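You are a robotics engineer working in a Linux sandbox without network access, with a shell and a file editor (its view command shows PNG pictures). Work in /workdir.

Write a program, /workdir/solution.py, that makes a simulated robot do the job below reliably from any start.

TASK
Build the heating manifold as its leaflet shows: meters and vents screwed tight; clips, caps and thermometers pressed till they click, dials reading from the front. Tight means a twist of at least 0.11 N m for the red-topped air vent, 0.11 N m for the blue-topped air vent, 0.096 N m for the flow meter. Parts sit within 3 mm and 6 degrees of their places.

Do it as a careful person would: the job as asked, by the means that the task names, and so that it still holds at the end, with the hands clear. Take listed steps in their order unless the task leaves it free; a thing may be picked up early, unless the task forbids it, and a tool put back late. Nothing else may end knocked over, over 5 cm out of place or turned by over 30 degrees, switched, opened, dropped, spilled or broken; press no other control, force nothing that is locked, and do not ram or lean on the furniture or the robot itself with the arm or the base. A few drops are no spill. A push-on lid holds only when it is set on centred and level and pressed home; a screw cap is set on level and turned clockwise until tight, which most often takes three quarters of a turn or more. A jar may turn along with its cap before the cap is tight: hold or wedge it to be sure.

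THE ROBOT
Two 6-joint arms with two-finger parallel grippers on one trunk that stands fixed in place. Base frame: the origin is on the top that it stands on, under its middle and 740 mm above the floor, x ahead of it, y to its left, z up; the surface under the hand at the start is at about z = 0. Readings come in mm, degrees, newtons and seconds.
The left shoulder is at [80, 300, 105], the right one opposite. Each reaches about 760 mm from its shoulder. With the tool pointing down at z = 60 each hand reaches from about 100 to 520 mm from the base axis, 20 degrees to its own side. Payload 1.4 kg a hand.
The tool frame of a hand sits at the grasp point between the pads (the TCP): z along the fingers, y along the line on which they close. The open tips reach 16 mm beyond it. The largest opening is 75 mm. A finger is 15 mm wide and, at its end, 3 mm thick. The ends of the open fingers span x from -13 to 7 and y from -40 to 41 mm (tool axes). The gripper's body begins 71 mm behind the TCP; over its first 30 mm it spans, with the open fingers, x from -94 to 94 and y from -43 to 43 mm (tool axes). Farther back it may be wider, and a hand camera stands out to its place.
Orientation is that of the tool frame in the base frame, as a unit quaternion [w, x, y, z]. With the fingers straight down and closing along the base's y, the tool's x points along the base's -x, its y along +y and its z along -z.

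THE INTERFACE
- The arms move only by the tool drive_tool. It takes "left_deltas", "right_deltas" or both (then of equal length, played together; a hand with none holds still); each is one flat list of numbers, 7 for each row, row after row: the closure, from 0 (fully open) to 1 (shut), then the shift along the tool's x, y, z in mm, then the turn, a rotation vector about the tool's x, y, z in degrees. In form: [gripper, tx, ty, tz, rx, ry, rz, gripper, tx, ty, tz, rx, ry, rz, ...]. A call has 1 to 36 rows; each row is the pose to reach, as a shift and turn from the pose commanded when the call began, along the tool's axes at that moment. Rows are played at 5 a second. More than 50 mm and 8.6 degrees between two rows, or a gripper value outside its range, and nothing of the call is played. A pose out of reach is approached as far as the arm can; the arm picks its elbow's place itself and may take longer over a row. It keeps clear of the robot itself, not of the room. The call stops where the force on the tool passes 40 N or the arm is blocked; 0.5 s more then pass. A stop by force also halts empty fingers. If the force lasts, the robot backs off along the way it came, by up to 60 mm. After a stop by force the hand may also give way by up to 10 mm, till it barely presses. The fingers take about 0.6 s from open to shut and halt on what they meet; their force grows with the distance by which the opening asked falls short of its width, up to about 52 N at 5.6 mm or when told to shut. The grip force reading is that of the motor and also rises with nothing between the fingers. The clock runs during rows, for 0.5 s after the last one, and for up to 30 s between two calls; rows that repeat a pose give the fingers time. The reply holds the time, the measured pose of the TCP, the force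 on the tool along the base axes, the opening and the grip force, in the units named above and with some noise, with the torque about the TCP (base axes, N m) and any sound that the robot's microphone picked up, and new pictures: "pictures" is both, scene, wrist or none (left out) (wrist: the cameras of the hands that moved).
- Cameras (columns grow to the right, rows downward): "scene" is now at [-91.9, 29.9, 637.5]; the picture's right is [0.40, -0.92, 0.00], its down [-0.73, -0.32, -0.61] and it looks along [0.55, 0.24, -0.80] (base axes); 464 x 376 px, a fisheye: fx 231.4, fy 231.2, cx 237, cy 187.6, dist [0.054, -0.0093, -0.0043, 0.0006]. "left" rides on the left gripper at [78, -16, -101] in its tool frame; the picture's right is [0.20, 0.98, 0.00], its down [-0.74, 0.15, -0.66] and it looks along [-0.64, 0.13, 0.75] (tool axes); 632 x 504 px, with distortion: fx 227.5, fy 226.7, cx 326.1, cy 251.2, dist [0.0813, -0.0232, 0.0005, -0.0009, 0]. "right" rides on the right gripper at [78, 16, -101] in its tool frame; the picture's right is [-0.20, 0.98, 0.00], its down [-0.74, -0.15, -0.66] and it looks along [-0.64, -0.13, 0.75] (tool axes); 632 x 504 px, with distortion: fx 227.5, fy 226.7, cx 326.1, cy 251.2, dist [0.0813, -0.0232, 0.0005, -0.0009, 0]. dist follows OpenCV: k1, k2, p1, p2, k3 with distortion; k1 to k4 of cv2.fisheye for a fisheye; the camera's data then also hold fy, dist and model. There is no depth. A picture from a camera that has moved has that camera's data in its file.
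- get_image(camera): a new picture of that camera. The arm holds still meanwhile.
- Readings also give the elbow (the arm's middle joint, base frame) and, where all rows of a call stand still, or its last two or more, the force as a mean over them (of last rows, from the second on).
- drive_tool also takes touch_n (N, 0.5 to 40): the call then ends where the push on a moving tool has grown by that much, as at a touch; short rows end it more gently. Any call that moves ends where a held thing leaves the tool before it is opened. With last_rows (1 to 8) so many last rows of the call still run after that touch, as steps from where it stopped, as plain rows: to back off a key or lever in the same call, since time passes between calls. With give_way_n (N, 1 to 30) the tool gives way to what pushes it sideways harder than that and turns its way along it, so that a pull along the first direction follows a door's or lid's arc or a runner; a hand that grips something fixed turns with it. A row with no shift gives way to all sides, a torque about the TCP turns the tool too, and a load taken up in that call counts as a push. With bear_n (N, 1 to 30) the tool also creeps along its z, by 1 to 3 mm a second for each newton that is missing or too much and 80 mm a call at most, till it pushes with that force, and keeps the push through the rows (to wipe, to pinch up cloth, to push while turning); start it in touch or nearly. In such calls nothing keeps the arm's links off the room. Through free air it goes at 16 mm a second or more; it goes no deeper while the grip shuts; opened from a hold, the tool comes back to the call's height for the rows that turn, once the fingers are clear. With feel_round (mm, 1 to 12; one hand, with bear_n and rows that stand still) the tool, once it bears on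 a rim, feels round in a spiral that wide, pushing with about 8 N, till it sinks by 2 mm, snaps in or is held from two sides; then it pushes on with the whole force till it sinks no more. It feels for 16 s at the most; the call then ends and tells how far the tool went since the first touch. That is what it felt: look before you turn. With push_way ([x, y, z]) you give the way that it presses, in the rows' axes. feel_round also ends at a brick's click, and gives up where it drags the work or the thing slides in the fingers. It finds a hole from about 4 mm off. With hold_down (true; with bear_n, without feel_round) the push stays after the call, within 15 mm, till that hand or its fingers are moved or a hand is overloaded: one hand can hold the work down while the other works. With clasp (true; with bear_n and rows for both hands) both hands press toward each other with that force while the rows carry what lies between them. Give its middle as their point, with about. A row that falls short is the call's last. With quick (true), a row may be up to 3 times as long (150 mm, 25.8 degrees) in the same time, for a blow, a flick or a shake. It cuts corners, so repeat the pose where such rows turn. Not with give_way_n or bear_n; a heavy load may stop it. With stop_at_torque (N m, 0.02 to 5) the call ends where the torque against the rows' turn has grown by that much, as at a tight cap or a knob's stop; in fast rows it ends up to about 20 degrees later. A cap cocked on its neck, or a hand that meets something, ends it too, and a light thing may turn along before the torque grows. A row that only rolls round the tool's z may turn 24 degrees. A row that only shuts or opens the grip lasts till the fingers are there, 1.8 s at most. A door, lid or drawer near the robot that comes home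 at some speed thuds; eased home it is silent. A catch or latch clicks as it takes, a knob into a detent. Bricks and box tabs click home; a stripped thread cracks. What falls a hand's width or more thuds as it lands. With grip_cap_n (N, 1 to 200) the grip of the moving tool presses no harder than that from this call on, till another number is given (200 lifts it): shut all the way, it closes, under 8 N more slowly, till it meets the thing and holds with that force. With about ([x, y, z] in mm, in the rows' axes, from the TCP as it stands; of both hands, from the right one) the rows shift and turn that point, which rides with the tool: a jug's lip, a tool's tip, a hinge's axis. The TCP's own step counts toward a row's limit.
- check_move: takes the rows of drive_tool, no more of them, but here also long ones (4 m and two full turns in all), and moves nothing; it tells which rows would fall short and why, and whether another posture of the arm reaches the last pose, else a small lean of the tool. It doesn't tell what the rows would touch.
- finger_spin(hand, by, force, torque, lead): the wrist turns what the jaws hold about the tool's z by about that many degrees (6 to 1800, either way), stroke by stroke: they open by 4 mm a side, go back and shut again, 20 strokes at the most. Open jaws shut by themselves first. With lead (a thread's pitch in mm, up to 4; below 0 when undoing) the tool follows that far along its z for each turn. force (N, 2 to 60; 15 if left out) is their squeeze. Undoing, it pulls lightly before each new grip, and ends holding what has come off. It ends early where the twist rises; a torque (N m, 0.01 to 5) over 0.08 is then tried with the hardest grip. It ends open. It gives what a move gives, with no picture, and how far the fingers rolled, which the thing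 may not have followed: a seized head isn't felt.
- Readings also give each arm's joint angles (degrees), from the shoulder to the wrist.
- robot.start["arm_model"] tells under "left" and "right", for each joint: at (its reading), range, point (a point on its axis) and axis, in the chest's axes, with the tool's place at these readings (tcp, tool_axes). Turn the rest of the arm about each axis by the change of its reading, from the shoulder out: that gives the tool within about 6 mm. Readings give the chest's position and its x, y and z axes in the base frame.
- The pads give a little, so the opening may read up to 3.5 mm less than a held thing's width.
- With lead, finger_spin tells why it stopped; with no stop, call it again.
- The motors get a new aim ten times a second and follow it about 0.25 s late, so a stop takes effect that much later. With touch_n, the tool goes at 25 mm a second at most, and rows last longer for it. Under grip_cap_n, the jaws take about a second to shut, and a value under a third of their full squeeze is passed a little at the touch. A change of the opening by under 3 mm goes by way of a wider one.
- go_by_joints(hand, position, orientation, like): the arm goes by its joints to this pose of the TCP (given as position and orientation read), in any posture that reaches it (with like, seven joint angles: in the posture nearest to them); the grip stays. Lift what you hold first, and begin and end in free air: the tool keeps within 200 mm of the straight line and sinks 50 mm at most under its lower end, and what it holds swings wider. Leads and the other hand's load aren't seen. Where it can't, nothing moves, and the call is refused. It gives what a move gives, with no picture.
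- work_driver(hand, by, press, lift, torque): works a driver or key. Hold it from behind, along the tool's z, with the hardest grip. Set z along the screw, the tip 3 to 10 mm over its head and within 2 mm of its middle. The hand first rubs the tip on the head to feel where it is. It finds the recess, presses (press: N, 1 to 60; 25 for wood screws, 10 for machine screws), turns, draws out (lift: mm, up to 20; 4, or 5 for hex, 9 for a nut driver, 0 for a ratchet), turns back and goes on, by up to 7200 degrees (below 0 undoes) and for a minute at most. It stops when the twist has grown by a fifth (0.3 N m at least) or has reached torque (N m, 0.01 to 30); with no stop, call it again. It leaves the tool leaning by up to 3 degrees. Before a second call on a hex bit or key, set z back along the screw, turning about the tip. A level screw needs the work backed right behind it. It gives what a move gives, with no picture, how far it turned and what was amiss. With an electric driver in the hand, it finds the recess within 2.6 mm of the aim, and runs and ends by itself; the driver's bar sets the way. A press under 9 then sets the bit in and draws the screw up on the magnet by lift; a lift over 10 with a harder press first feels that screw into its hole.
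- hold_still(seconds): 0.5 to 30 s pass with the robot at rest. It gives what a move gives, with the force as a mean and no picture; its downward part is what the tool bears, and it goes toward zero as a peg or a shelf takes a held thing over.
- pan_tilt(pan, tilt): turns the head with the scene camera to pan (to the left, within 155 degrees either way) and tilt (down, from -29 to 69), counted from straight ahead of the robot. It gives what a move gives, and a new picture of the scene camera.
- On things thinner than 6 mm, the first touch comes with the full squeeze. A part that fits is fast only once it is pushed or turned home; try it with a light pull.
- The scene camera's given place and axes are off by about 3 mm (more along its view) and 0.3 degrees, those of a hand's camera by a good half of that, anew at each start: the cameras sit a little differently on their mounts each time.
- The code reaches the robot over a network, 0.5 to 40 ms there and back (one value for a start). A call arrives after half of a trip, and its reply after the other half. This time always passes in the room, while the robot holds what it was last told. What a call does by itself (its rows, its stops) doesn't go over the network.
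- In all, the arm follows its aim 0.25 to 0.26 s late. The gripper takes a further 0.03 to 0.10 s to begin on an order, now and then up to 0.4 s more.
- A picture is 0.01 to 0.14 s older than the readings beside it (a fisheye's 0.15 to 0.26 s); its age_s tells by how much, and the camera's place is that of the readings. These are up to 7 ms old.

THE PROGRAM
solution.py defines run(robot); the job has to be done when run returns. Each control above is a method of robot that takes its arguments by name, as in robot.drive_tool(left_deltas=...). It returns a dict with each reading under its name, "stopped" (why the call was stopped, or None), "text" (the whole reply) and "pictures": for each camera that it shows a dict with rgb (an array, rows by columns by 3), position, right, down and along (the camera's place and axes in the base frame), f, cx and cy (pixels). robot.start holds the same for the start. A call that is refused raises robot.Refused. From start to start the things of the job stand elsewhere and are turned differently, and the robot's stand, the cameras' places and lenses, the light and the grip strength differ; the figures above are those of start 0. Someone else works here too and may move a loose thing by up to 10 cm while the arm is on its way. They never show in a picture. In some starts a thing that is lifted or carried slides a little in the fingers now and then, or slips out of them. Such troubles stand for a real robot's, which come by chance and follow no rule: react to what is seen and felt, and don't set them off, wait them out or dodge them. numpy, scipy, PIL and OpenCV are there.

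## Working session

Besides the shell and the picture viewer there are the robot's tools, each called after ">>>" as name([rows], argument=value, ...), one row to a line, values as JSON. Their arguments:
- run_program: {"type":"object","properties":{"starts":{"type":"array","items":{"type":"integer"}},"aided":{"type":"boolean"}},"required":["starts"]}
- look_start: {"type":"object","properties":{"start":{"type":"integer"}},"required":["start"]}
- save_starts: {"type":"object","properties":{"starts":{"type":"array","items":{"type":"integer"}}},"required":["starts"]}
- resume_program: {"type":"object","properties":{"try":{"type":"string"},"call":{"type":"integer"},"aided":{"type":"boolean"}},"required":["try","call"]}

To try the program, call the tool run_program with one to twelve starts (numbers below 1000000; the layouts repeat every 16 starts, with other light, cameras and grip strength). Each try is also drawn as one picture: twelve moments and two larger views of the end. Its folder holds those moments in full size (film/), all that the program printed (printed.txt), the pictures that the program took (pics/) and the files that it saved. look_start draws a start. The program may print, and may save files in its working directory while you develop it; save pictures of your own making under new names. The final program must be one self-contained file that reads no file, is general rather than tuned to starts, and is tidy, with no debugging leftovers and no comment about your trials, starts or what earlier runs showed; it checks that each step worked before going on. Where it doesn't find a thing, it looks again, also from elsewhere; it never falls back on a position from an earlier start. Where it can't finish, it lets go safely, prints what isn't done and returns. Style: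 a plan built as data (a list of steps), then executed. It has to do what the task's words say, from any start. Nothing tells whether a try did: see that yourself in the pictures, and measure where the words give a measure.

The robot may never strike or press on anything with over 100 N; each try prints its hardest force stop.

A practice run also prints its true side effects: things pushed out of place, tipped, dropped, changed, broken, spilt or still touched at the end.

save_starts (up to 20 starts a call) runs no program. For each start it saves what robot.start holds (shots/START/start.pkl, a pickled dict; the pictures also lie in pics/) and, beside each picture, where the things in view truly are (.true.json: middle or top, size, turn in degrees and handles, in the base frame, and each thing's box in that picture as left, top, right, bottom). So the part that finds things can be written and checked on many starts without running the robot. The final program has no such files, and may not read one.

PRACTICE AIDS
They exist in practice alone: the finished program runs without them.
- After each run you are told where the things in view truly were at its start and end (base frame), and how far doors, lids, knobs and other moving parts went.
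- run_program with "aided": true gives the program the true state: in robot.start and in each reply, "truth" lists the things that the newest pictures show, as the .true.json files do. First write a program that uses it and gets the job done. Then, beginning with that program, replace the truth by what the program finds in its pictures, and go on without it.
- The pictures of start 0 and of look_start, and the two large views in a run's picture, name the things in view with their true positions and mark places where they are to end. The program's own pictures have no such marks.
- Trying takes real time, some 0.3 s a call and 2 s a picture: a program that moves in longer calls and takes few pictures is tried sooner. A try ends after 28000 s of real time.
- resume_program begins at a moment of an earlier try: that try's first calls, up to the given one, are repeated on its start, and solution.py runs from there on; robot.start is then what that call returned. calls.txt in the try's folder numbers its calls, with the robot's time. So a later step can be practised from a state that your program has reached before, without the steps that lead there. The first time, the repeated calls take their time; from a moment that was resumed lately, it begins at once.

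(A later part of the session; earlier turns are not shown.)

```bash
cd /workdir; cat src/10_geometry.py src/20_shapes.py src/30_models.py src/35_kinds.py
```

```text
import itertools
from dataclasses import dataclass

import cv2
import numpy as np
from scipy.linalg import block_diag
from scipy.spatial import ConvexHull
from scipy.spatial.transform import Rotation

# ---------------------------------------------------------------------------
# Geometry: lengths in mm, angles in degrees, poses as 4 x 4 matrices
# ---------------------------------------------------------------------------

RAD = np.pi / 180
EX, EY, EZ = np.eye(3)
DOWN = np.diag([-1.0, 1.0, -1.0])


def rot(vector):
    return cv2.Rodrigues(np.asarray(vector, float) * RAD)[0]


def rotvec(matrix):
    return Rotation.from_matrix(matrix).as_rotvec() / RAD


def pose(place=(0, 0, 0), axes=np.eye(3)):
    out = np.eye(4)
    out[:3, :3], out[:3, 3] = axes, place
    return out


def inv(frame):
    return pose(-frame[:3, :3].T @ frame[:3, 3], frame[:3, :3].T)


def apply(frame, points):
    return np.asarray(points, float) @ frame[:3, :3].T + frame[:3, 3]


def moved(frame, twist):
    """The frame shifted, and turned about its own origin, along the outer axes."""
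    turn = rot(twist[3:]) if len(twist) > 3 else np.eye(3)
    return pose(frame[:3, 3] + twist[:3], turn @ frame[:3, :3])


def twist_to(start, end):
    return np.r_[end[:3, 3] - start[:3, 3], rotvec(end[:3, :3] @ start[:3, :3].T)]


def norm(vector):
    return np.linalg.norm(vector, axis=-1)


def unit(vector):
    return vector / np.maximum(norm(vector), 1e-9)[..., None]


def heading(vector):
    return np.arctan2(vector[1], vector[0]) / RAD


def wrap(angle, period=360):
    return (angle + period / 2) % period - period / 2


def angle_between(a, b):
    return np.arctan2(norm(np.cross(a, b)), a @ b) / RAD


def swing(a, b):
    """The smallest rotation that takes direction a to direction b."""
    return rot(unit(np.cross(a, b) + 1e-8 * EX) * angle_between(a, b))


class Picture:
    """A camera picture with its lens model."""

    def __init__(self, data):
        self.rgb = data["rgb"]
        self.size = np.array(self.rgb.shape[1::-1])
        self.focal = np.array([data["f"], data["fy"]])
        self.centre = np.array([data["cx"], data["cy"]])
        self.dist = np.array(data["dist"], float)
        self.fisheye = data["model"] == "fisheye"
        axes = np.array([data["right"], data["down"], data["along"]]).T
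        self.given = pose(data["position"], Rotation.from_matrix(axes).as_matrix())
        self.pose = self.given
        self.smooth = cv2.GaussianBlur(self.rgb.astype(np.float32), (0, 0), 0.6)

    def project(self, points):
        local = (np.asarray(points, float) - self.pose[:3, 3]) @ self.pose[:3, :3]
        d = self.dist
        if self.fisheye:
            r = norm(local[..., :2]) + 1e-9
            t = np.arctan2(r, local[..., 2])
            flat = local[..., :2] * (t * np.polyval([*d[::-1], 1], t * t) / r)[..., None]
        else:
            flat = local[..., :2] / np.maximum(local[..., 2:], 1e-3)
            r2 = (flat ** 2).sum(-1, keepdims=True)
            skew = d[[3, 2]]
            radial = np.polyval([d[4], d[1], d[0], 1], np.minimum(r2, 3.2))
            flat = flat * (radial + 2 * (flat @ skew)[..., None]) + r2 * skew
        return flat * self.focal + self.centre

    def rays(self, pixels):
        pixels = np.asarray(pixels, float).reshape(-1, 1, 2)
        lens = np.eye(3)
        lens[[0, 1], [0, 1]], lens[:2, 2] = self.focal, self.centre
        if self.fisheye:
            flat = cv2.fisheye.undistortPoints(pixels, lens, self.dist)
        else:
            flat = cv2.undistortPointsIter(pixels, lens, self.dist, None, None, (1, 12, 0))
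        flat = flat.reshape(-1, 2)
        return unit(np.c_[flat, np.ones(len(flat))]) @ self.pose[:3, :3].T

    def on_level(self, pixels, z):
        rays = self.rays(pixels)
        return self.pose[:3, 3] + rays * ((z - self.pose[2, 3]) / rays[:, 2:])

    def inside(self, pixels, margin=3):
        return ((pixels > margin) & (pixels < self.size - 1 - margin)).all(-1)

    def colours(self, pixels):
        grid = pixels.astype(np.float32).reshape(len(pixels), -1, 2)
        out = cv2.remap(self.smooth, grid, None, cv2.INTER_LINEAR, borderMode=cv2.BORDER_REPLICATE)
        return out.reshape(pixels.shape[:-1] + (3,))


# ---------------------------------------------------------------------------
# Shapes: convex solids and solids of revolution, their edges, and ray casting
# ---------------------------------------------------------------------------

TABLE, SLATE, WHITE, RED, BLUE, BLACK, WOOD, BARK, BRASS, STEEL, HAND = range(11)
COLOURS = np.array([[105, 130, 105], [75, 80, 85], [225, 225, 220], [200, 40, 35], [35, 80, 190],
                    [35, 35, 35], [215, 165, 105], [85, 60, 30], [140, 115, 55], [160, 160, 160],
                    [35, 35, 35]], float)


class Hull:
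    """A convex solid."""

    def __init__(self, points, material, spacing=2.5):
        points = np.asarray(points, float)
        hull = ConvexHull(points)
        self.planes = hull.equations[np.unique(hull.equations.round(4), axis=0, return_index=True)[1]]
        self.material = material
        self.centre = (points.min(0) + points.max(0)) / 2
        self.radius = norm(points - self.centre).max()
        edges = {}
        for i, others in enumerate(hull.neighbors):
            for j in others[others > i]:
                if hull.equations[i, :3] @ hull.equations[j, :3] < 0.9995:
                    edges[tuple(np.intersect1d(hull.simplices[i], hull.simplices[j]))] = i, j
        rows = [np.zeros((0, 12))]
        for (a, b), (i, j) in sorted(edges.items()):
            along = points[b] - points[a]
            count = int(norm(along) / spacing - 0.0137)
            for k in range(count):
                rows.append(np.r_[points[a] + along * (k + 1) / (count + 1), unit(along) * spacing,
                                  hull.equations[i, :3], hull.equations[j, :3]][None])
        self.samples = np.vstack(rows)

    def edges(self, eye):
        """Points and steps along the edges, and which of them may show from the eye."""
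        points, steps, first, second = np.split(self.samples, 4, axis=1)
        front = [((eye - points) * normal).sum(1) > 0 for normal in (first, second)]
        sharp = (first * second).sum(1) < 0.6
        return points, steps, (front[0] != front[1]) | (front[0] & sharp)

    def cast(self, eye, rays):
        slope = rays @ self.planes[:, :3].T
        depth = -(self.planes[:, :3] @ eye + self.planes[:, 3]) / np.where(slope == 0, 1e-12, slope)
        enter = np.where(slope < 0, depth, -np.inf).max(1)
        leave = np.where(slope >= 0, depth, np.inf).min(1)
        return np.where((enter < leave) & (enter > 0), enter, np.inf), self.material


class Lathe:
    """A solid of revolution, from a profile of (radius, height, material of the stretch that follows)."""

    def __init__(self, profile, place=(0, 0, 0), axis=EZ):
        self.r, self.h, material = np.array(profile, float).T
        self.material = material[:-1].astype(int)
        self.frame = pose(place, swing(EZ, np.asarray(axis, float)))
        self.centre = apply(self.frame, EZ * (self.h.min() + self.h.max()) / 2)
        self.radius = np.hypot(self.r.max(), np.ptp(self.h) / 2)
        rims = []
        for r, h in zip(self.r, self.h):
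            count = 4 * int(np.sqrt(r) * 2.13)
            for a in np.arange(count) * 2 * np.pi / max(count, 1):
                c, s = r * np.cos(a), r * np.sin(a)
                rims.append([c, s, h, -s * 2 * np.pi / count, c * 2 * np.pi / count, 0])
        self.rims = np.array(rims)
        flanks = []
        for i, rise in enumerate(np.diff(self.h)):
            count = int(rise / 1.83)
            for k in range(count):
                t, slope = (k + 0.5) / count, (self.r[i + 1] - self.r[i]) / rise
                flanks += [[self.r[i] + slope * rise * t, self.h[i] + rise * t, slope, rise / count, side]
                           for side in (-1, 1)]
        self.flanks = np.array(flanks).reshape(-1, 5)

    def edges(self, eye):
        eye = apply(inv(self.frame), eye)
        r, h, slope, step, side = self.flanks.T
        cosine = (r + slope * (eye[2] - h)) / max(norm(eye[:2]), 1e-6)
        a = np.arctan2(eye[1], eye[0]) + side * np.arccos(np.clip(cosine, -1, 1))
        c, s = np.cos(a), np.sin(a)
        points = np.vstack([self.rims[:, :3], np.c_[r * c, r * s, h]])
        steps = np.vstack([self.rims[:, 3:], np.c_[slope * c, slope * s, np.ones(len(r))] * step[:, None]])
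        shown = np.r_[np.ones(len(self.rims), bool), abs(cosine) < 1]
        return apply(self.frame, points), steps @ self.frame[:3, :3].T, shown

    def cast(self, eye, rays):
        eye, rays = apply(inv(self.frame), eye), rays @ self.frame[:3, :3]
        rise = np.diff(self.h)
        rise = np.where(abs(rise) < 0.01, 0.01, rise)
        slope = np.diff(self.r) / rise
        r0, dr = self.r[:-1] + slope * (eye[2] - self.h[:-1]), slope * rays[:, 2:]
        a = (rays[:, :2] ** 2).sum(1)[:, None] - dr ** 2
        b = (rays[:, :2] @ eye[:2])[:, None] - r0 * dr
        square = b * b - a * (eye[:2] @ eye[:2] - r0 ** 2)
        best = np.full(a.shape, np.inf)
        for sign in (-1, 1):
            depth = (sign * np.sqrt(abs(square)) - b) / np.where(a == 0, 1e-12, a)
            t = (eye[2] + depth * rays[:, 2:] - self.h[:-1]) / rise
            best = np.where((square >= 0) & (t >= 0) & (t <= 1) & (depth > 0), np.minimum(best, depth), best)
        return best.min(1), self.material[best.argmin(1)]


def box(xs, ys, zs, material, spacing=2.5):
    return Hull(list(itertools.product(xs, ys, zs)), material, spacing)


def beam(xs, half, z, fillet, material):
    """A square beam along x with rounded long edges."""
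    corners = [(a * (half - fillet + fillet * np.cos(t)), z + b * (half - fillet + fillet * np.sin(t)))
               for a in (-1, 1) for b in (-1, 1) for t in np.linspace(0, np.pi / 2, 4)]
    return Hull([(x, *corner) for x in xs for corner in corners], material, 3.5)


class Body:
    """A shape (a list of solids) at a pose."""

    def __init__(self, shape, frame, held=False):
        self.shape, self.pose, self.held = shape, frame, held

    def edges(self, eye):
        eye = apply(inv(self.pose), eye)
        points, steps, shown = map(np.concatenate, zip(*[solid.edges(eye) for solid in self.shape]))
        return apply(self.pose, points), steps @ self.pose[:3, :3].T, shown


def cast(bodies, eye, rays):
    """Depth, material and index of the body that each ray meets first; the table is the background."""
    depth = np.full(len(rays), np.inf)
    material, index = np.full(len(rays), TABLE), np.full(len(rays), -1)
    for i, body in enumerate(bodies):
        origin, local = apply(inv(body.pose), eye), rays @ body.pose[:3, :3]
        for solid in body.shape:
            way = solid.centre - origin
            near = np.flatnonzero(way @ way - (local @ way) ** 2 < solid.radius ** 2 + 1)
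            if len(near):
                found, stuff = solid.cast(origin, local[near])
                closer = found < depth[near]
                near = near[closer]
                depth[near], index[near] = found[closer], i
                material[near] = np.broadcast_to(stuff, closer.shape)[closer]
    return depth, material, index


# ---------------------------------------------------------------------------
# The kit and the hand, as shapes with their origin at the foot
# ---------------------------------------------------------------------------

TRAY_TOP = 17.0


def plate_shape():
    solids = [box((-95, 95), (-145, 145), (0, 7.8), SLATE, 5.1), box((-92.6, -79.4), (-55, 55), (7.8, 8), WHITE)]
    for y in (-85, 85):
        solids.append(box((-77.6, 77.6), (y - 13.8, y + 13.8), (7.8, 19.5), STEEL, 3.5))
    for x, colour in ((48, RED), (-48, BLUE)):
        solids.append(box((x - 12, x + 12), (108, 138), (7.8, 8), colour))
        for side in (-1, 1):
            solids.append(Lathe([(17.3, 7.8, WHITE), (17.3, 22.5, WHITE), (14, 20.5, WHITE), (14, 7.8, WHITE)],
                                (x, side * 50, 0)))
            solids.append(box((x - 16.6, x + 16.6), (side * 76.3, side * 93.7), (19.5, 30), BLACK))
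            solids += [box((x + a * 16.8, x + a * 25.1), (side * 85 + b * 11.7, side * 85 + b * 13.8),
                           (19.5, 29.4), STEEL, 2) for a in (-1, 1) for b in (-1, 1)]
    return solids


def tray_shape(length, width, holes):
    xs, ys = (-length / 2, length / 2), (-width / 2, width / 2)
    solids = [box(xs, ys, (TRAY_TOP - 0.1, TRAY_TOP), WOOD, 6.1), box(xs, ys, (0, TRAY_TOP - 0.1), BARK, 6.1)]
    return solids + [Lathe([(r, TRAY_TOP + 0.05, BARK), (0, TRAY_TOP + 0.05, BARK)], (x, y, 0))
                     for x, y, r, _ in holes]


def tube(outer, inner, low, high, x, floor=51.1):
    return Lathe([(outer, low, BRASS), (outer, high, BRASS), (inner, high, BRASS), (inner, floor, BRASS),
                  (0, floor, BRASS)], (x, 0, 0))


def bar_shape(colour):
    solids = [beam((-104.5, 104.5), 16, 35, 2.5, STEEL), beam((-136.4, -105), 16, 35, 2.5, BRASS),
              beam((105, 136.4), 16, 35, 2.5, BRASS), beam((-139, -136.4), 16, 35, 2.5, colour),
              Lathe([(16.7, 139, colour), (16.7, 147.5, colour), (0, 147.5, colour)], (0, 0, 35), -EX),
              Lathe([(12.5, 136.4, BRASS), (12.5, 144.7, BRASS), (0, 144.7, BRASS)], (0, 0, 35), EX),
              box((-55, 55), (-16.2, -15), (28, 42), colour), tube(8.6, 6, 51, 74, -121), tube(10.3, 7.3, 51, 61, 121)]
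    for x in (-50, 0, 50):
        solids.append(Lathe([(0, 0, BRASS), (11, 0, BRASS), (11, 19, BRASS)], (x, 0, 0)))
        if colour == RED:
            solids.append(tube(12, 8.3, 51, 61, x))
        else:
            solids += [Lathe([(16, 51, BRASS), (16, 57, BRASS), (12.6, 57, BRASS)], (x, 0, 0)), tube(12.6, 9, 57, 66, x)]
    return solids


def clip_shape():
    bridge = [(x, side * y, z) for x in (-9, 9) for side in (-1, 1) for y, z in ((22.4, 44.7), (19.2, 49.8))]
    return [Hull(bridge, BLACK)] + [box((-9, 9), (side * 17.8, side * 22.4), (0, 44.7), BLACK) for side in (-1, 1)]


def vent_shape(colour):
    return [Lathe([(0, 0, BRASS), (6, 0, BRASS), (6, 8.6, BRASS), (9.6, 8.6, BRASS), (9.6, 14.6, BRASS),
                   (13.6, 17, BRASS), (13.6, 50, BRASS), (12.3, 51, colour), (4.2, 52, colour), (4.2, 59, colour),
                   (0, 59, colour)])]


def dial_shape(colour):
    return [Lathe([(0, 0, BRASS), (4.5, 0, BRASS), (4.5, 21, colour), (19.9, 21, colour), (19.9, 33, colour),
                   (17.5, 33, WHITE), (0, 33, WHITE)])]


METER_SHAPE = [Lathe([(0, 0, BRASS), (7, 0, BRASS), (7, 8, BRASS), (10, 8, BRASS), (10, 14.3, RED), (10.7, 14.3, RED),
                      (10.7, 27.4, RED), (6.5, 27.4, WHITE), (6.5, 54.7, WHITE), (5, 57, WHITE), (0, 57, WHITE)])]
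INSERT_SHAPE = [Lathe([(0, 0, BRASS), (7.5, 0, BRASS), (7.5, 11.3, BRASS), (9.5, 11.3, BRASS), (9.3, 22.2, BRASS),
                       (3.8, 22.2, STEEL), (1.5, 23, STEEL), (1.5, 29, STEEL), (0, 29, STEEL)])]
CAP_SHAPE = [Lathe([(0, 0, BLUE), (16, 0, BLUE), (16, 25.1, BLUE), (13.3, 30, BLUE), (0, 30, BLUE)])]

# Holes in the trays: x, y, radius and the height at which a part stands in them.
BAR_HOLES = [(x, y, 12.5, 5) for x in (-50, 0, 50) for y in (0, 80)] + [(x, -78, 5.5, 5) for x in (-50, 50)]
PART_HOLES = ([(x, y, 8.4, z) for x, z in ((-30, 5), (35, 9)) for y in (93, 31, -31)]
              + [(x, -93, 6.5, 9) for x in (35, 102)])
PLATE_SHAPE = plate_shape()
TRAYS = [((300, 230), BAR_HOLES), ((280, 250), PART_HOLES)]

# A finger by its sections: z, the x of its back edge, and the y of its inner and outer face.
FINGER = np.array([(16, -4, 0, 2.8), (-15, -31, 0.3, 8), (-38, -52, 1.6, 16), (-62, -94, 3, 24), (-75, -94, 3, 24)])
FINGER_FRONT = 6.7


def finger_shape(side):
    corners = [[(x, side * y, z) for x in (back, FINGER_FRONT) for y in (inner, outer)]
               for z, back, inner, outer in FINGER]
    return [Hull(a + b, HAND) for a, b in zip(corners, corners[1:])]


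FINGER_SHAPES = {side: finger_shape(side) for side in (-1, 1)}
PALM_SHAPE = [box((-94, 8), (-45, 45), (-105, -70), HAND), Lathe([(32, -200, HAND), (32, -105, HAND)], (-44, 0, 0))]


# ---------------------------------------------------------------------------
# Kinds of parts: how each may rest and be gripped
# ---------------------------------------------------------------------------

TILTS = np.arange(-105, 106, 7.5)


def about_z(angle):
    return pose(axes=rot(EZ * angle))


def resting(height, turn=(0, 0, 0), middle=0.0):
    """A part's pose over a point of a level surface; the point of its axis at middle is at that height."""
    return pose(EZ * height, rot(turn)) @ pose(-EZ * middle)


class Grip:
    """A way to hold a part: the fingertips at a point of it, turned about its axis and tilted."""

    def __init__(self, point, width, spin, tilt, depth, cost):
        self.point, self.width, self.tilt, self.depth = np.array(point, float), width, tilt, depth
        self.frame = pose(point, rot(EZ * spin) @ rot(-EY * tilt) @ DOWN) @ pose(-EZ * depth)
        self.cost = cost + ((tilt - 12) / 25) ** 2


def grips(point, width, spins=(0,), tilts=TILTS, depth=8.0, cost=0.0):
    return [Grip(point, width, spin, tilt, depth, cost) for spin in spins for tilt in tilts]


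class Kind:
    """A kind of part. It looks the same at so many turns about its z, and sinks so far into a tray's hole."""

    def __init__(self, name, shape, turns, holds, rests=(), sink=0.0, load=0.0):
        self.name, self.shape, self.grips, self.sink, self.load = name, shape, holds, sink, load
        self.turns = np.array([about_z(360 * i / turns) for i in range(turns)])
        self.round = turns > 2
        self.rests = [np.eye(4), *rests]
        self.outline = Body(shape, np.eye(4)).edges(EZ * 1e3)[0]
        self.middle = (self.outline.min(0) + self.outline.max(0)) / 2
        self.radius = norm(self.outline - self.middle).max()
        self.hull = self.outline[np.unique(np.round(self.outline / 5), axis=0, return_index=True)[1]]


def bar_kind(name, colour):
    return Kind(name, bar_shape(colour), 1, grips((0, 0, 36), 32, (0, 180), np.arange(-15, 23, 7.5), 3), sink=12, load=0.5)


def vent_kind(name, colour):
    holds = grips((0, 0, 37), 27) + grips((0, 0, 44), 27, cost=0.5)
    return Kind(name, vent_shape(colour), 24, holds, [resting(13.6, (0, 90, 0), 30)], 8.6)


def dial_kind(name, colour):
    holds = grips((0, 0, 27), 40, np.arange(0, 360, 15), np.arange(-45, 61, 15))
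    return Kind(name, dial_shape(colour), 1, holds, sink=12)


RED_BAR, BLUE_BAR = bar_kind("red bar", RED), bar_kind("blue bar", BLUE)
RED_VENT, BLUE_VENT = vent_kind("red vent", RED), vent_kind("blue vent", BLUE)
RED_DIAL, BLUE_DIAL = dial_kind("red thermometer", RED), dial_kind("blue thermometer", BLUE)
CLIP = Kind("clip", clip_shape(), 2,
            grips((0, 0, 33), 45, depth=3) + grips((0, 0, 42), 45, cost=1) + grips((0, 20, 36), 18, (90, 270), cost=6),
            [resting(22.4, (90, 0, 0), 25), resting(9, (0, 90, 0), 25), resting(24.8, (180, 0, 0), 25)])
METER = Kind("flow meter", METER_SHAPE, 24, grips((0, 0, 21), 21, depth=9) + grips((0, 0, 42), 13, cost=1.5),
             [resting(10.7, (0, 95, 0), 27.4)], 8)
INSERT = Kind("valve insert", INSERT_SHAPE, 24, grips((0, 0, 18), 19, depth=12),
              [resting(9.5, (0, 81, 0), 11.3)], 11.3)
CAP = Kind("valve cap", CAP_SHAPE, 24, grips((0, 0, 17), 32, depth=9),
           [resting(16, (0, 90, 0), 15), resting(15, (180, 0, 0), 15)])
KINDS = [RED_BAR, BLUE_BAR, CLIP, METER, INSERT, CAP, RED_VENT, BLUE_VENT, RED_DIAL, BLUE_DIAL]
```

```bash
cd /workdir; cat src/40_fit.py src/50_kinematics.py src/60_arm.py
```

```text
# ---------------------------------------------------------------------------
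# Fitting shapes to the edges in a picture
# ---------------------------------------------------------------------------

OPPONENT = np.array([[1, 1, 1], [3, -3, 0], [1.7, 1.7, -3.4]]) / 3


class Edges:
    """The visible edge points of some bodies in a picture, with the picture's edges found near them."""

    def __init__(self, picture, measured, others):
        eye = picture.pose[:3, 3]
        bodies = list(measured) + list(others)
        found = [body.edges(eye) for body in measured]
        points, steps, shown = map(np.concatenate, zip(*found))
        owner = np.concatenate([np.full(len(f[0]), i) for i, f in enumerate(found)])
        pixels = picture.project(points)
        along = (picture.project(points + steps * 0.01) - pixels) * 100
        keep = np.flatnonzero(shown & picture.inside(pixels, 4) & (norm(along) > 0.4))
        reach = norm(points[keep] - eye)
        keep = keep[cast(bodies, eye, unit(points[keep] - eye))[0] > reach - 0.6]
        normals = unit(along[keep])[:, ::-1] * [1, -1]
        sides = np.zeros((2, 0), int)
        if len(keep):
            beside = np.vstack([pixels[keep] - 1.3 * normals, pixels[keep] + 1.3 * normals])
            sides = cast(bodies, eye, picture.rays(beside))[1].reshape(2, -1)
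        useful = (sides[0] != sides[1]) | np.isin(sides[0], (BRASS, STEEL))
        keep, self.normals, self.sides = keep[useful], normals[useful], sides[:, useful]
        self.picture, self.index = picture, keep
        self.points, self.pixels, self.owner = points[keep], pixels[keep], owner[keep]
        self.close = norm(self.points - eye) < 165
        self.weights = np.minimum(norm(along[keep]) / 4, 1) * np.where(self.sides[0] == self.sides[1], 0.5, 1)
        self.slopes = np.stack([((picture.project(self.points + 0.01 * axis) - self.pixels)
                                 * self.normals).sum(1) * 100 for axis in np.eye(3)], 1)

    def jacobian(self, origin):
        """Pixels across each edge for each mm and degree of a motion about the origin."""
        return np.c_[self.slopes, np.cross(self.points - origin, self.slopes) * RAD]

    def search(self, reach, count):
        """Finds the strongest fitting edges within reach pixels across each point."""
        offsets = np.arange(-reach - 2, reach + 3.0)
        line = self.pixels[:, None] + offsets[:, None] * self.normals[:, None]
        along = self.normals[:, None, ::-1] * [1, -1]
        colour = sum(self.picture.colours(line + k * along) for k in (-1, 0, 1)) / 3 @ OPPONENT.T
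        change = colour[:, 2:] - colour[:, :-2]
        expected = (COLOURS[self.sides[1]] - COLOURS[self.sides[0]]) @ OPPONENT.T
        shiny = np.isin(self.sides, (BRASS, STEEL)).any(0) & ~np.isin(self.sides, (BLACK, HAND)).any(0)
        expected[:, 0] *= np.where(shiny, 0, 1)
        size = norm(change)
        agree = (change * unit(expected)[:, None]).sum(-1) / (size + 1e-6)
        agree = np.where(shiny[:, None], np.clip(0.8 + 2 * agree * (norm(expected) > 25)[:, None], 0, 1),
                         np.clip(2.5 * agree - 0.5, 0, 1))
        agree = np.maximum(agree, 0.7 * self.close[:, None])
        contrast = size / (colour[:, 1:-1, 0] + 40)
        strength = agree * contrast ** 2 / (contrast ** 2 + 0.12 ** 2) * self.picture.inside(line[:, 1:-1], 1)
        low, mid, high = size[:, :-2], size[:, 1:-1], size[:, 2:]
        strength = np.where((mid >= low) & (mid > high), strength[:, 1:-1], 0)
        places = offsets[2:-2] + 0.5 * (high - low) / np.maximum(2 * mid - low - high, 1e-6)
        order = np.argsort(-strength, axis=1)[:, :count]
        self.strengths = np.take_along_axis(strength, order, 1)
        self.places = np.where(self.strengths > 0, np.take_along_axis(places, order, 1), 1e3)

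    def match(self, shifts, blur):
        """For the points shifted so far: how well each meets an edge, and where that edge lies."""
        near = self.strengths * np.exp(-0.5 * ((self.places - shifts[..., None]) / blur) ** 2)
        total = near.sum(-1)
        return total, (near * self.places).sum(-1) / (total + 1e-12)

    def score(self, shifts, blur):
        near = self.strengths * np.exp(-0.5 * ((self.places - shifts[..., None]) / blur) ** 2)
        return np.log1p(near.max(-1) / 0.25) @ self.weights

    def normal_equations(self, jacobian, shifts, blur):
        total, places = self.match(shifts, blur)
        weights = self.weights * total / (total + 0.2) / (1.5 * blur) ** 2
        return (jacobian.T * weights) @ jacobian, jacobian.T @ (weights * places)


def best_alignment(edges, jacobian, offset, wide):
    """The step in the unknowns (of unit prior spread, now at offset) that lays the points on the edges."""
    size = len(offset)
    starts = [np.zeros(size)]
    if wide > 2:
        random = np.random.default_rng(0)
        mean, root = -offset, np.eye(size)
        for blur in np.geomspace(max(wide / 3, 1.5), 1.5, 4):
            draws = mean + random.standard_normal((300, size)) @ root.T
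            merit = edges.score((draws @ jacobian.T).astype(np.float32), blur) - ((draws + offset) ** 2).sum(1)
            best = draws[np.argsort(-merit)[:24]]
            starts += list(best[:2])
            mean = best[:8].mean(0)
            root = np.linalg.cholesky(np.cov(best.T).reshape(size, size) + 1e-4 * np.eye(size))
    results = []
    for step in starts:
        for blur in (2.0, 1.6, 1.3, 1.0, 1.0, 0.8, 0.8, 0.7, 0.7)[0 if wide > 1 else 3:]:
            lhs, rhs = edges.normal_equations(jacobian, jacobian @ step, blur)
            step = np.linalg.solve(lhs + np.eye(size), rhs - offset)
        results.append((edges.score(jacobian @ step, 0.9) - ((step + offset) ** 2).sum(), step, lhs))
    return max(results, key=lambda result: result[0])[1:]


def fit(picture, measured, others=(), camera_spread=None, spreads=(), rounds=3):
    """Moves the camera and the first measured bodies so that the bodies' edges meet those of the picture.

    A spread is a 6 x n matrix whose columns are the one-sigma twists that are allowed. Held bodies ride
    with the camera. Returns the unknowns, the information gained on them and each body's edge support.
    """
    camera_spread = np.zeros((6, 0)) if camera_spread is None else camera_spread
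    bounds = np.cumsum([0, camera_spread.shape[1]] + [spread.shape[1] for spread in spreads])
    state, gained = np.zeros(bounds[-1]), np.zeros((bounds[-1],) * 2)
    support = np.zeros((len(measured), 2))
    riders = [body for body in [*measured, *others] if body.held]
    for turn in range(rounds):
        edges = Edges(picture, measured, others)
        if len(edges.points) < 8:
            break
        fixed = np.array([not body.held for body in measured])[edges.owner]
        blocks = [-edges.jacobian(picture.pose[:3, 3]) @ camera_spread * fixed[:, None]]
        blocks += [edges.jacobian(measured[i].pose[:3, 3]) @ spread * (edges.owner == i)[:, None]
                   for i, spread in enumerate(spreads)]
        jacobian = np.hstack(blocks)
        wide = np.percentile(norm(jacobian), 80) if turn == 0 else norm(last_shifts[None])[0]
        edges.search(int(np.clip(2.5 * wide + 3, 4, 45)), 3 if wide < 2 else 7)
        step, gained = best_alignment(edges, jacobian, state, wide if turn == 0 else min(wide, 2))
        state = state + step
        last_shifts = jacobian @ step / np.sqrt(len(jacobian))
        camera = moved(picture.pose, camera_spread @ step[:bounds[1]])
        for i, spread in enumerate(spreads):
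            measured[i].pose = moved(measured[i].pose, spread @ step[bounds[i + 1]:bounds[i + 2]])
        for body in riders:
            body.pose = camera @ inv(picture.pose) @ body.pose
        picture.pose = camera
        met = np.minimum(edges.match(jacobian @ step, 1.0)[0], 1) * edges.weights
        support = np.stack([np.bincount(edges.owner, w, len(measured)) for w in (met, edges.weights)], 1)
        if norm(last_shifts) < 0.5:
            break
    return state, gained, support[:, 0] / (support[:, 1] + 1e-6), support[:, 1]


# ---------------------------------------------------------------------------
# Arm kinematics, and the estimate of what the arms' readings leave out
# ---------------------------------------------------------------------------

JOINTS = [0, 1, 3, 4, 5, 6]


def turns(axis, angles):
    """Rotation matrices about one axis, for an array of angles."""
    cross = np.cross(np.eye(3), axis)
    angles = np.asarray(angles)[..., None, None] * RAD
    return np.eye(3) + np.sin(angles) * cross + (1 - np.cos(angles)) * (cross @ cross)


def turned(matrices, vectors):
    return (matrices @ vectors[..., None])[..., 0]


def signed_angle(a, b, axis):
    return np.arctan2((np.cross(a, b) * axis).sum(-1), (a * b).sum(-1)) / RAD


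def screws(points, axes, origin):
    """Columns of the twists, at the origin, of one degree about each axis."""
    return np.c_[np.cross(axes, origin - points) * RAD, axes].T


class Kinematics:
    """A yaw joint, three parallel pitch joints and a wrist of two joints whose axes meet."""

    def __init__(self, start, side):
        model = start["arm_model"][side]
        chest = np.array(start["chest position"])
        self.at, self.range = np.array(model["at"])[JOINTS], np.array(model["range"])[JOINTS]
        self.points, self.axes = np.array(model["point"])[JOINTS] + chest, unit(np.array(model["axis"])[JOINTS])
        self.tool = pose(model["tcp"] + chest, Rotation.from_matrix(np.array(model["tool_axes"]).T).as_matrix())
        self.base = self.points[0] * [1, 1, 0]
        self.wrist = self.points[5] + self.axes[5] * ((self.points[4] - self.points[5]) @ self.axes[5])

    def forward(self, angles):
        """The tool's pose, and a point and the axis of each joint."""
        frame, points, axes = np.eye(4), [], []
        for point, axis, change in zip(self.points, self.axes, angles - self.at):
            points.append(apply(frame, point))
            axes.append(frame[:3, :3] @ axis)
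            turn = rot(axis * change)
            frame = frame @ pose(point - turn @ point, turn)
        return frame @ self.tool, np.array(points), np.array(axes)

    def inverse(self, poses):
        """Joint angles for an array of tool poses, and how far, roughly in degrees, the arm is from stretched."""
        yaw_axis, across, side_axis, roll_axis = self.axes[[0, 1, 4, 5]]
        motion = poses @ inv(self.tool)
        wrist = motion[..., :3, :3] @ self.wrist + motion[..., :3, 3] - self.base
        yaw = signed_angle((self.wrist - self.base) * [1, 1, 0], wrist * [1, 1, 0], yaw_axis)
        back = turns(yaw_axis, -yaw)
        spin, wrist = back @ motion[..., :3, :3], turned(back, wrist) + self.base
        roll_now = spin @ roll_axis
        side_now = unit(np.cross(across, roll_now)) * np.sign(np.cross(across, roll_axis) @ side_axis)
        pitch = signed_angle(side_axis, side_now, across)
        pitched = turns(across, pitch)
        side = signed_angle(pitched @ roll_axis, roll_now, side_now)
        roll = signed_angle(side_now, spin @ side_axis, roll_now)
        upper, fore = np.diff(self.points[1:4], axis=0)
        reach = wrist + pitched @ (self.points[3] - self.wrist) - self.points[1]
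        cosine = (norm(reach) ** 2 - upper @ upper - fore @ fore) / (2 * norm(upper) * norm(fore))
        elbow = np.arccos(np.clip(cosine, -1, 1)) / RAD - signed_angle(upper, fore, across)
        shoulder = signed_angle(upper + turns(across, elbow) @ fore, reach, across)
        angles = self.at + np.stack([yaw, shoulder, elbow, pitch - shoulder - elbow, side, roll], -1)
        return angles, (0.99 - cosine) * 200

    def exact(self, frame):
        """The joint angles of one pose, polished."""
        angles = self.inverse(frame)[0]
        reached, points, axes = self.forward(angles)
        jacobian = screws(points, axes, reached[:3, 3])
        step = np.linalg.solve(jacobian.T @ jacobian + 1e-3 * np.eye(6), jacobian.T @ twist_to(reached, frame))
        return angles + np.clip(step, -1, 1)


class Estimate:
    """A Kalman filter over the errors of the arms and cameras and the places of the landmarks."""

    def __init__(self):
        self.mean, self.cov = np.zeros(0), np.zeros((0, 0))

    def add(self, mean, spread):
        index = np.arange(len(mean)) + len(self.mean)
        self.mean, self.cov = np.r_[self.mean, mean], np.pad(self.cov, (0, len(mean)))
        self.reset(index, mean, spread)
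        return index

    def reset(self, index, mean, spread):
        self.mean[index], self.cov[index], self.cov[:, index] = mean, 0, 0
        self.cov[index, index] = np.square(spread)

    def update(self, measure, information):
        """Takes in a measurement; measure() gives its Jacobian and its residual at the present mean."""
        prior = self.mean.copy()
        for _ in range(3):
            jacobian, residual = measure()
            shared = self.cov @ jacobian.T
            gain = shared @ np.linalg.solve(np.eye(len(residual)) + information @ jacobian @ shared, information)
            self.mean = prior + gain @ (residual + jacobian @ (self.mean - prior))
        self.cov = self.cov - gain @ shared.T
        self.cov = (self.cov + self.cov.T) / 2


class ArmModel:
    """Where an arm truly is: its readings with joint offsets, sag, play, a shifted base and a camera mount."""

    PLAY = np.array([0.12, 0, 0, 0, 0.04, 0.04])
    LOCAL = np.array([0.5, 0.5, 0.4, 0.1, 0.1, 0.1])

    def __init__(self, start, side, estimate):
        self.kin, self.estimate = Kinematics(start, side), estimate
        self.offsets = estimate.add(np.zeros(6), [1.5, 1.0, 1.0, 2.0, 2.0, 2.0])
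        self.sags = estimate.add([0, 0.06, 0.08, 0.3, 0.85, 0.6], [0, 0.03, 0.05, 0.1, 0.2, 0.4])
        self.stand = estimate.add(np.zeros(6), [7, 7, 3, 0.7, 0.7, 0.5])
        self.mount = estimate.add(np.zeros(6), [2, 1.5, 2.5, 0.25, 0.25, 0.25])
        self.local = estimate.add(np.zeros(6), self.LOCAL)
        self.camera = inv(read_pose(start, side)) @ Picture(start["pictures"][side]).given
        self.sense, self.load = np.zeros(6), 0.0

    def unsettle(self):
        """What held only for the last posture is forgotten."""
        self.estimate.reset(self.local, 0, self.LOCAL * (1 + self.load))

    def weights(self, angles):
        """The torque of gravity about each joint."""
        tool, points, axes = self.kin.forward(angles)
        masses = ((points[2], 1.0, 1), (points[3], 0.8, 2), (apply(tool, [-25, 0, -110]), 1.0, 5),
                  (tool[:3, 3], self.load, 5))
        return sum(mass * 9.81e-3 * (axes * np.cross(EZ, place - points)).sum(1) * (np.arange(6) <= last)
                   for place, mass, last in masses)

    def slack(self, angles):
        mean = self.estimate.mean
        return mean[self.offsets] + mean[self.sags] * self.weights(angles) - self.PLAY * self.sense

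    def footing(self):
        return moved(pose(self.kin.base), self.estimate.mean[self.stand]) @ pose(-self.kin.base)

    def tool_pose(self, angles):
        frame = self.footing() @ self.kin.forward(angles + self.slack(angles))[0]
        return moved(frame, self.estimate.mean[self.local])

    def camera_pose(self, angles):
        return self.tool_pose(angles) @ moved(self.camera, self.estimate.mean[self.mount])

    def camera_jacobian(self, angles):
        tool, points, axes = self.kin.forward(angles + self.slack(angles))
        eye = apply(tool, self.camera[:3, 3])
        jacobian = np.zeros((6, len(self.estimate.mean)))
        jacobian[:, self.offsets] = screws(points, axes, eye)
        jacobian[:, self.sags] = jacobian[:, self.offsets] * self.weights(angles)
        for index, origin, frame in ((self.stand, self.kin.base, np.eye(3)), (self.mount, eye, tool[:3, :3]),
                                     (self.local, tool[:3, 3], np.eye(3))):
            jacobian[:3, index[:3]] = frame
            jacobian[:, index[3:]] = screws(origin, frame.T, eye)
        return jacobian

    def angles_for(self, frame):
        """The readings at which the tool truly has this pose."""
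        angles = self.kin.exact(inv(self.footing()) @ moved(frame, -self.estimate.mean[self.local]))
        return angles - self.slack(angles)

    def reach(self, frames):
        """Rough readings for an array of true poses, and the degrees left to the nearest limit."""
        angles, stretch = self.kin.inverse(inv(self.footing()) @ frames)
        angles = angles - self.estimate.mean[self.offsets]
        margin = np.minimum(angles - self.kin.range[:, 0], self.kin.range[:, 1] - angles).min(-1)
        return angles, np.minimum(margin, stretch - 3 * abs(self.estimate.mean[self.offsets[2]]))


def read_pose(reply, side):
    w, x, y, z = reply[side + "_orientation"]
    return pose(reply[side + "_position"], Rotation.from_quat([x, y, z, w]).as_matrix())


# ---------------------------------------------------------------------------
# Moving an arm
# ---------------------------------------------------------------------------

FULL_OPENING = 75.0


def between(start, end, stride, turn=8.0):
    """Poses on the straight way from start to end, at most stride mm and turn degrees apart."""
    twist = twist_to(start, end)
    count = int(max(norm(twist[:3]) / stride, norm(twist[3:]) / turn)) + 1
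    return [moved(start, twist * (i + 1) / count) for i in range(count)]


class Arm:
    """One arm. Paths are lists of joint readings; poses are where the tool truly is."""

    STICK = np.array([0.18, 0.4, 0.35, 0.25, 0.15, 0.3])
    DRAG = np.array([0.1, 0.2, 0.25, 0.25, 0.1, 0.15])
    SPRINGS = np.array([80, 80, 80, 10, 10, 10]) * RAD

    def __init__(self, robot, side, estimate):
        self.robot, self.side, self.sign = robot, side, 1 if side == "left" else -1
        self.model = ArmModel(robot.start, side, estimate)
        self.kin = self.model.kin
        self.opening, self.heard, self.held, self.in_hand = FULL_OPENING, "", None, np.eye(4)
        self.note(robot.start)
        self.aim = self.angles

    @property
    def pose(self):
        return self.model.tool_pose(self.angles)

    def note(self, reply):
        self.angles = self.kin.exact(read_pose(reply, self.side))
        self.width = reply[self.side + "_gripper_width"]
        self.reply, self.heard = reply, self.heard + " " + str(reply.get("heard", ""))

    def send(self, aims, **options):
        """Plays a row for each aim, and more where they lie far apart. Tells whether all were played."""
        frames = [self.kin.forward(aim)[0] for aim in [self.aim, *aims]]
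        rows = [frame for a, b in zip(frames, frames[1:]) for frame in between(a, b, 49, 8.5)]
        closure, origin = float(np.clip(1 - self.opening / FULL_OPENING, 0, 1)), frames[0]
        for first in range(0, len(rows), 36):
            steps = inv(origin) @ np.array(rows[first:first + 36])
            deltas = [float(x) for step in steps for x in (closure, *step[:3, 3], *rotvec(step[:3, :3]))]
            self.note(self.robot.drive_tool(**{self.side + "_deltas": deltas}, **options))
            if self.reply["stopped"] or "out of reach" in self.reply["text"]:
                self.aim = self.angles
                return False
            origin = origin @ steps[-1]
        self.aim = aims[-1]
        return True

    def led(self, path):
        """The aims for a path: each joint's aim runs ahead by what its friction holds back."""
        aims, last = [], self.angles
        for angles in path:
            moving = abs(angles - last) > 0.25
            self.model.sense = np.where(moving, np.sign(angles - last), self.model.sense)
            last = np.where(moving, angles, last)
            aims.append(angles + self.DRAG * self.model.sense * (last != self.angles))
        return aims

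    def paced(self, corners, stride=42.0, turn=7.2):
        """A path through these joint readings, in rows that ease in and out."""
        corners = [self.angles, *corners]
        fine = np.vstack([np.linspace(a, b, 12, endpoint=False) for a, b in zip(corners, corners[1:])] + corners[-1:])
        poses = [self.kin.forward(angles)[0] for angles in fine]
        steps = np.array([twist_to(a, b) for a, b in zip(poses, poses[1:])])
        marks = np.r_[0, np.cumsum(np.maximum(norm(steps[:, :3]) / stride, norm(steps[:, 3:]) / turn) + 1e-6)]
        count = int(np.ceil(marks[-1] + 1))
        speeds = np.minimum(1, 0.5 * np.minimum(np.arange(count) + 1, count - np.arange(count)))
        wanted = np.cumsum(speeds) / speeds.sum() * marks[-1]
        return list(np.stack([np.interp(wanted, marks, joint) for joint in fine.T], 1))

    def follow(self, path, rest=1, **options):
        """Follows a path; tells whether it got to the end."""
        return self.send(self.led(path + path[-1:] * rest), **options)

    def arrive(self, path):
        """Follows a path and shakes the joints free at its end, so that they come to rest at their aims."""
        done = self.send(self.led(path) + [path[-1] + self.STICK * k for k in (2, -1.8, 1.5, -1.2, 0.9, -0.5, 0, 0)])
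        self.aim = self.angles
        return done

    def line(self, goal, stride=15.0, start=None):
        return [self.model.angles_for(frame) for frame in between(self.pose if start is None else start, goal, stride, 6)]

    def come_down(self, goal, height, within):
        """Comes straight down on a pose from this height, and once or twice more if it ends beside it."""
        aim = goal
        for _ in range(3):
            above = raised(aim, height)
            self.follow(self.line(above) + self.line(aim, max(2.5, height / 4), above), 0)
            error = twist_to(self.pose, goal)
            trace("came", error)
            if norm(error[:3] * [1, 1, 0.3]) < within:
                break
            aim, height = moved(aim, 0.7 * error), 6

    def pushing(self, angles, point, force):
        """By how much the aims must lie beyond these readings for the tool to push with this force."""
        _, points, axes = self.kin.forward(angles)
        return (np.cross(axes, point - points) @ force) / 1000 / self.SPRINGS

    def open_to(self, opening):
        self.opening = opening
        self.send([self.aim] * 2)

    def bodies(self):
        fingers = [Body(FINGER_SHAPES[s], self.pose @ pose(EY * s * self.width / 2), True) for s in (-1, 1)]
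        return fingers + [Body(PALM_SHAPE, self.pose, True)]

    def camera_pose(self):
        return self.model.camera_pose(self.angles)

    def camera_jacobian(self):
        return self.model.camera_jacobian(self.angles)

    def picture(self):
        return Picture(self.robot.get_image(camera=self.side)["pictures"][self.side])


class Head:
    """The scene camera."""

    def __init__(self, estimate):
        self.estimate, self.error = estimate, estimate.add(np.zeros(6), [3, 3, 4, 0.3, 0.3, 0.3])
        self.given = np.eye(4)

    def take(self, reply):
        picture = Picture(reply["pictures"]["scene"])
        self.given = picture.given
        return picture

    def camera_pose(self):
        return moved(self.given, self.estimate.mean[self.error])

    def camera_jacobian(self):
        return np.eye(len(self.estimate.mean))[self.error]
```

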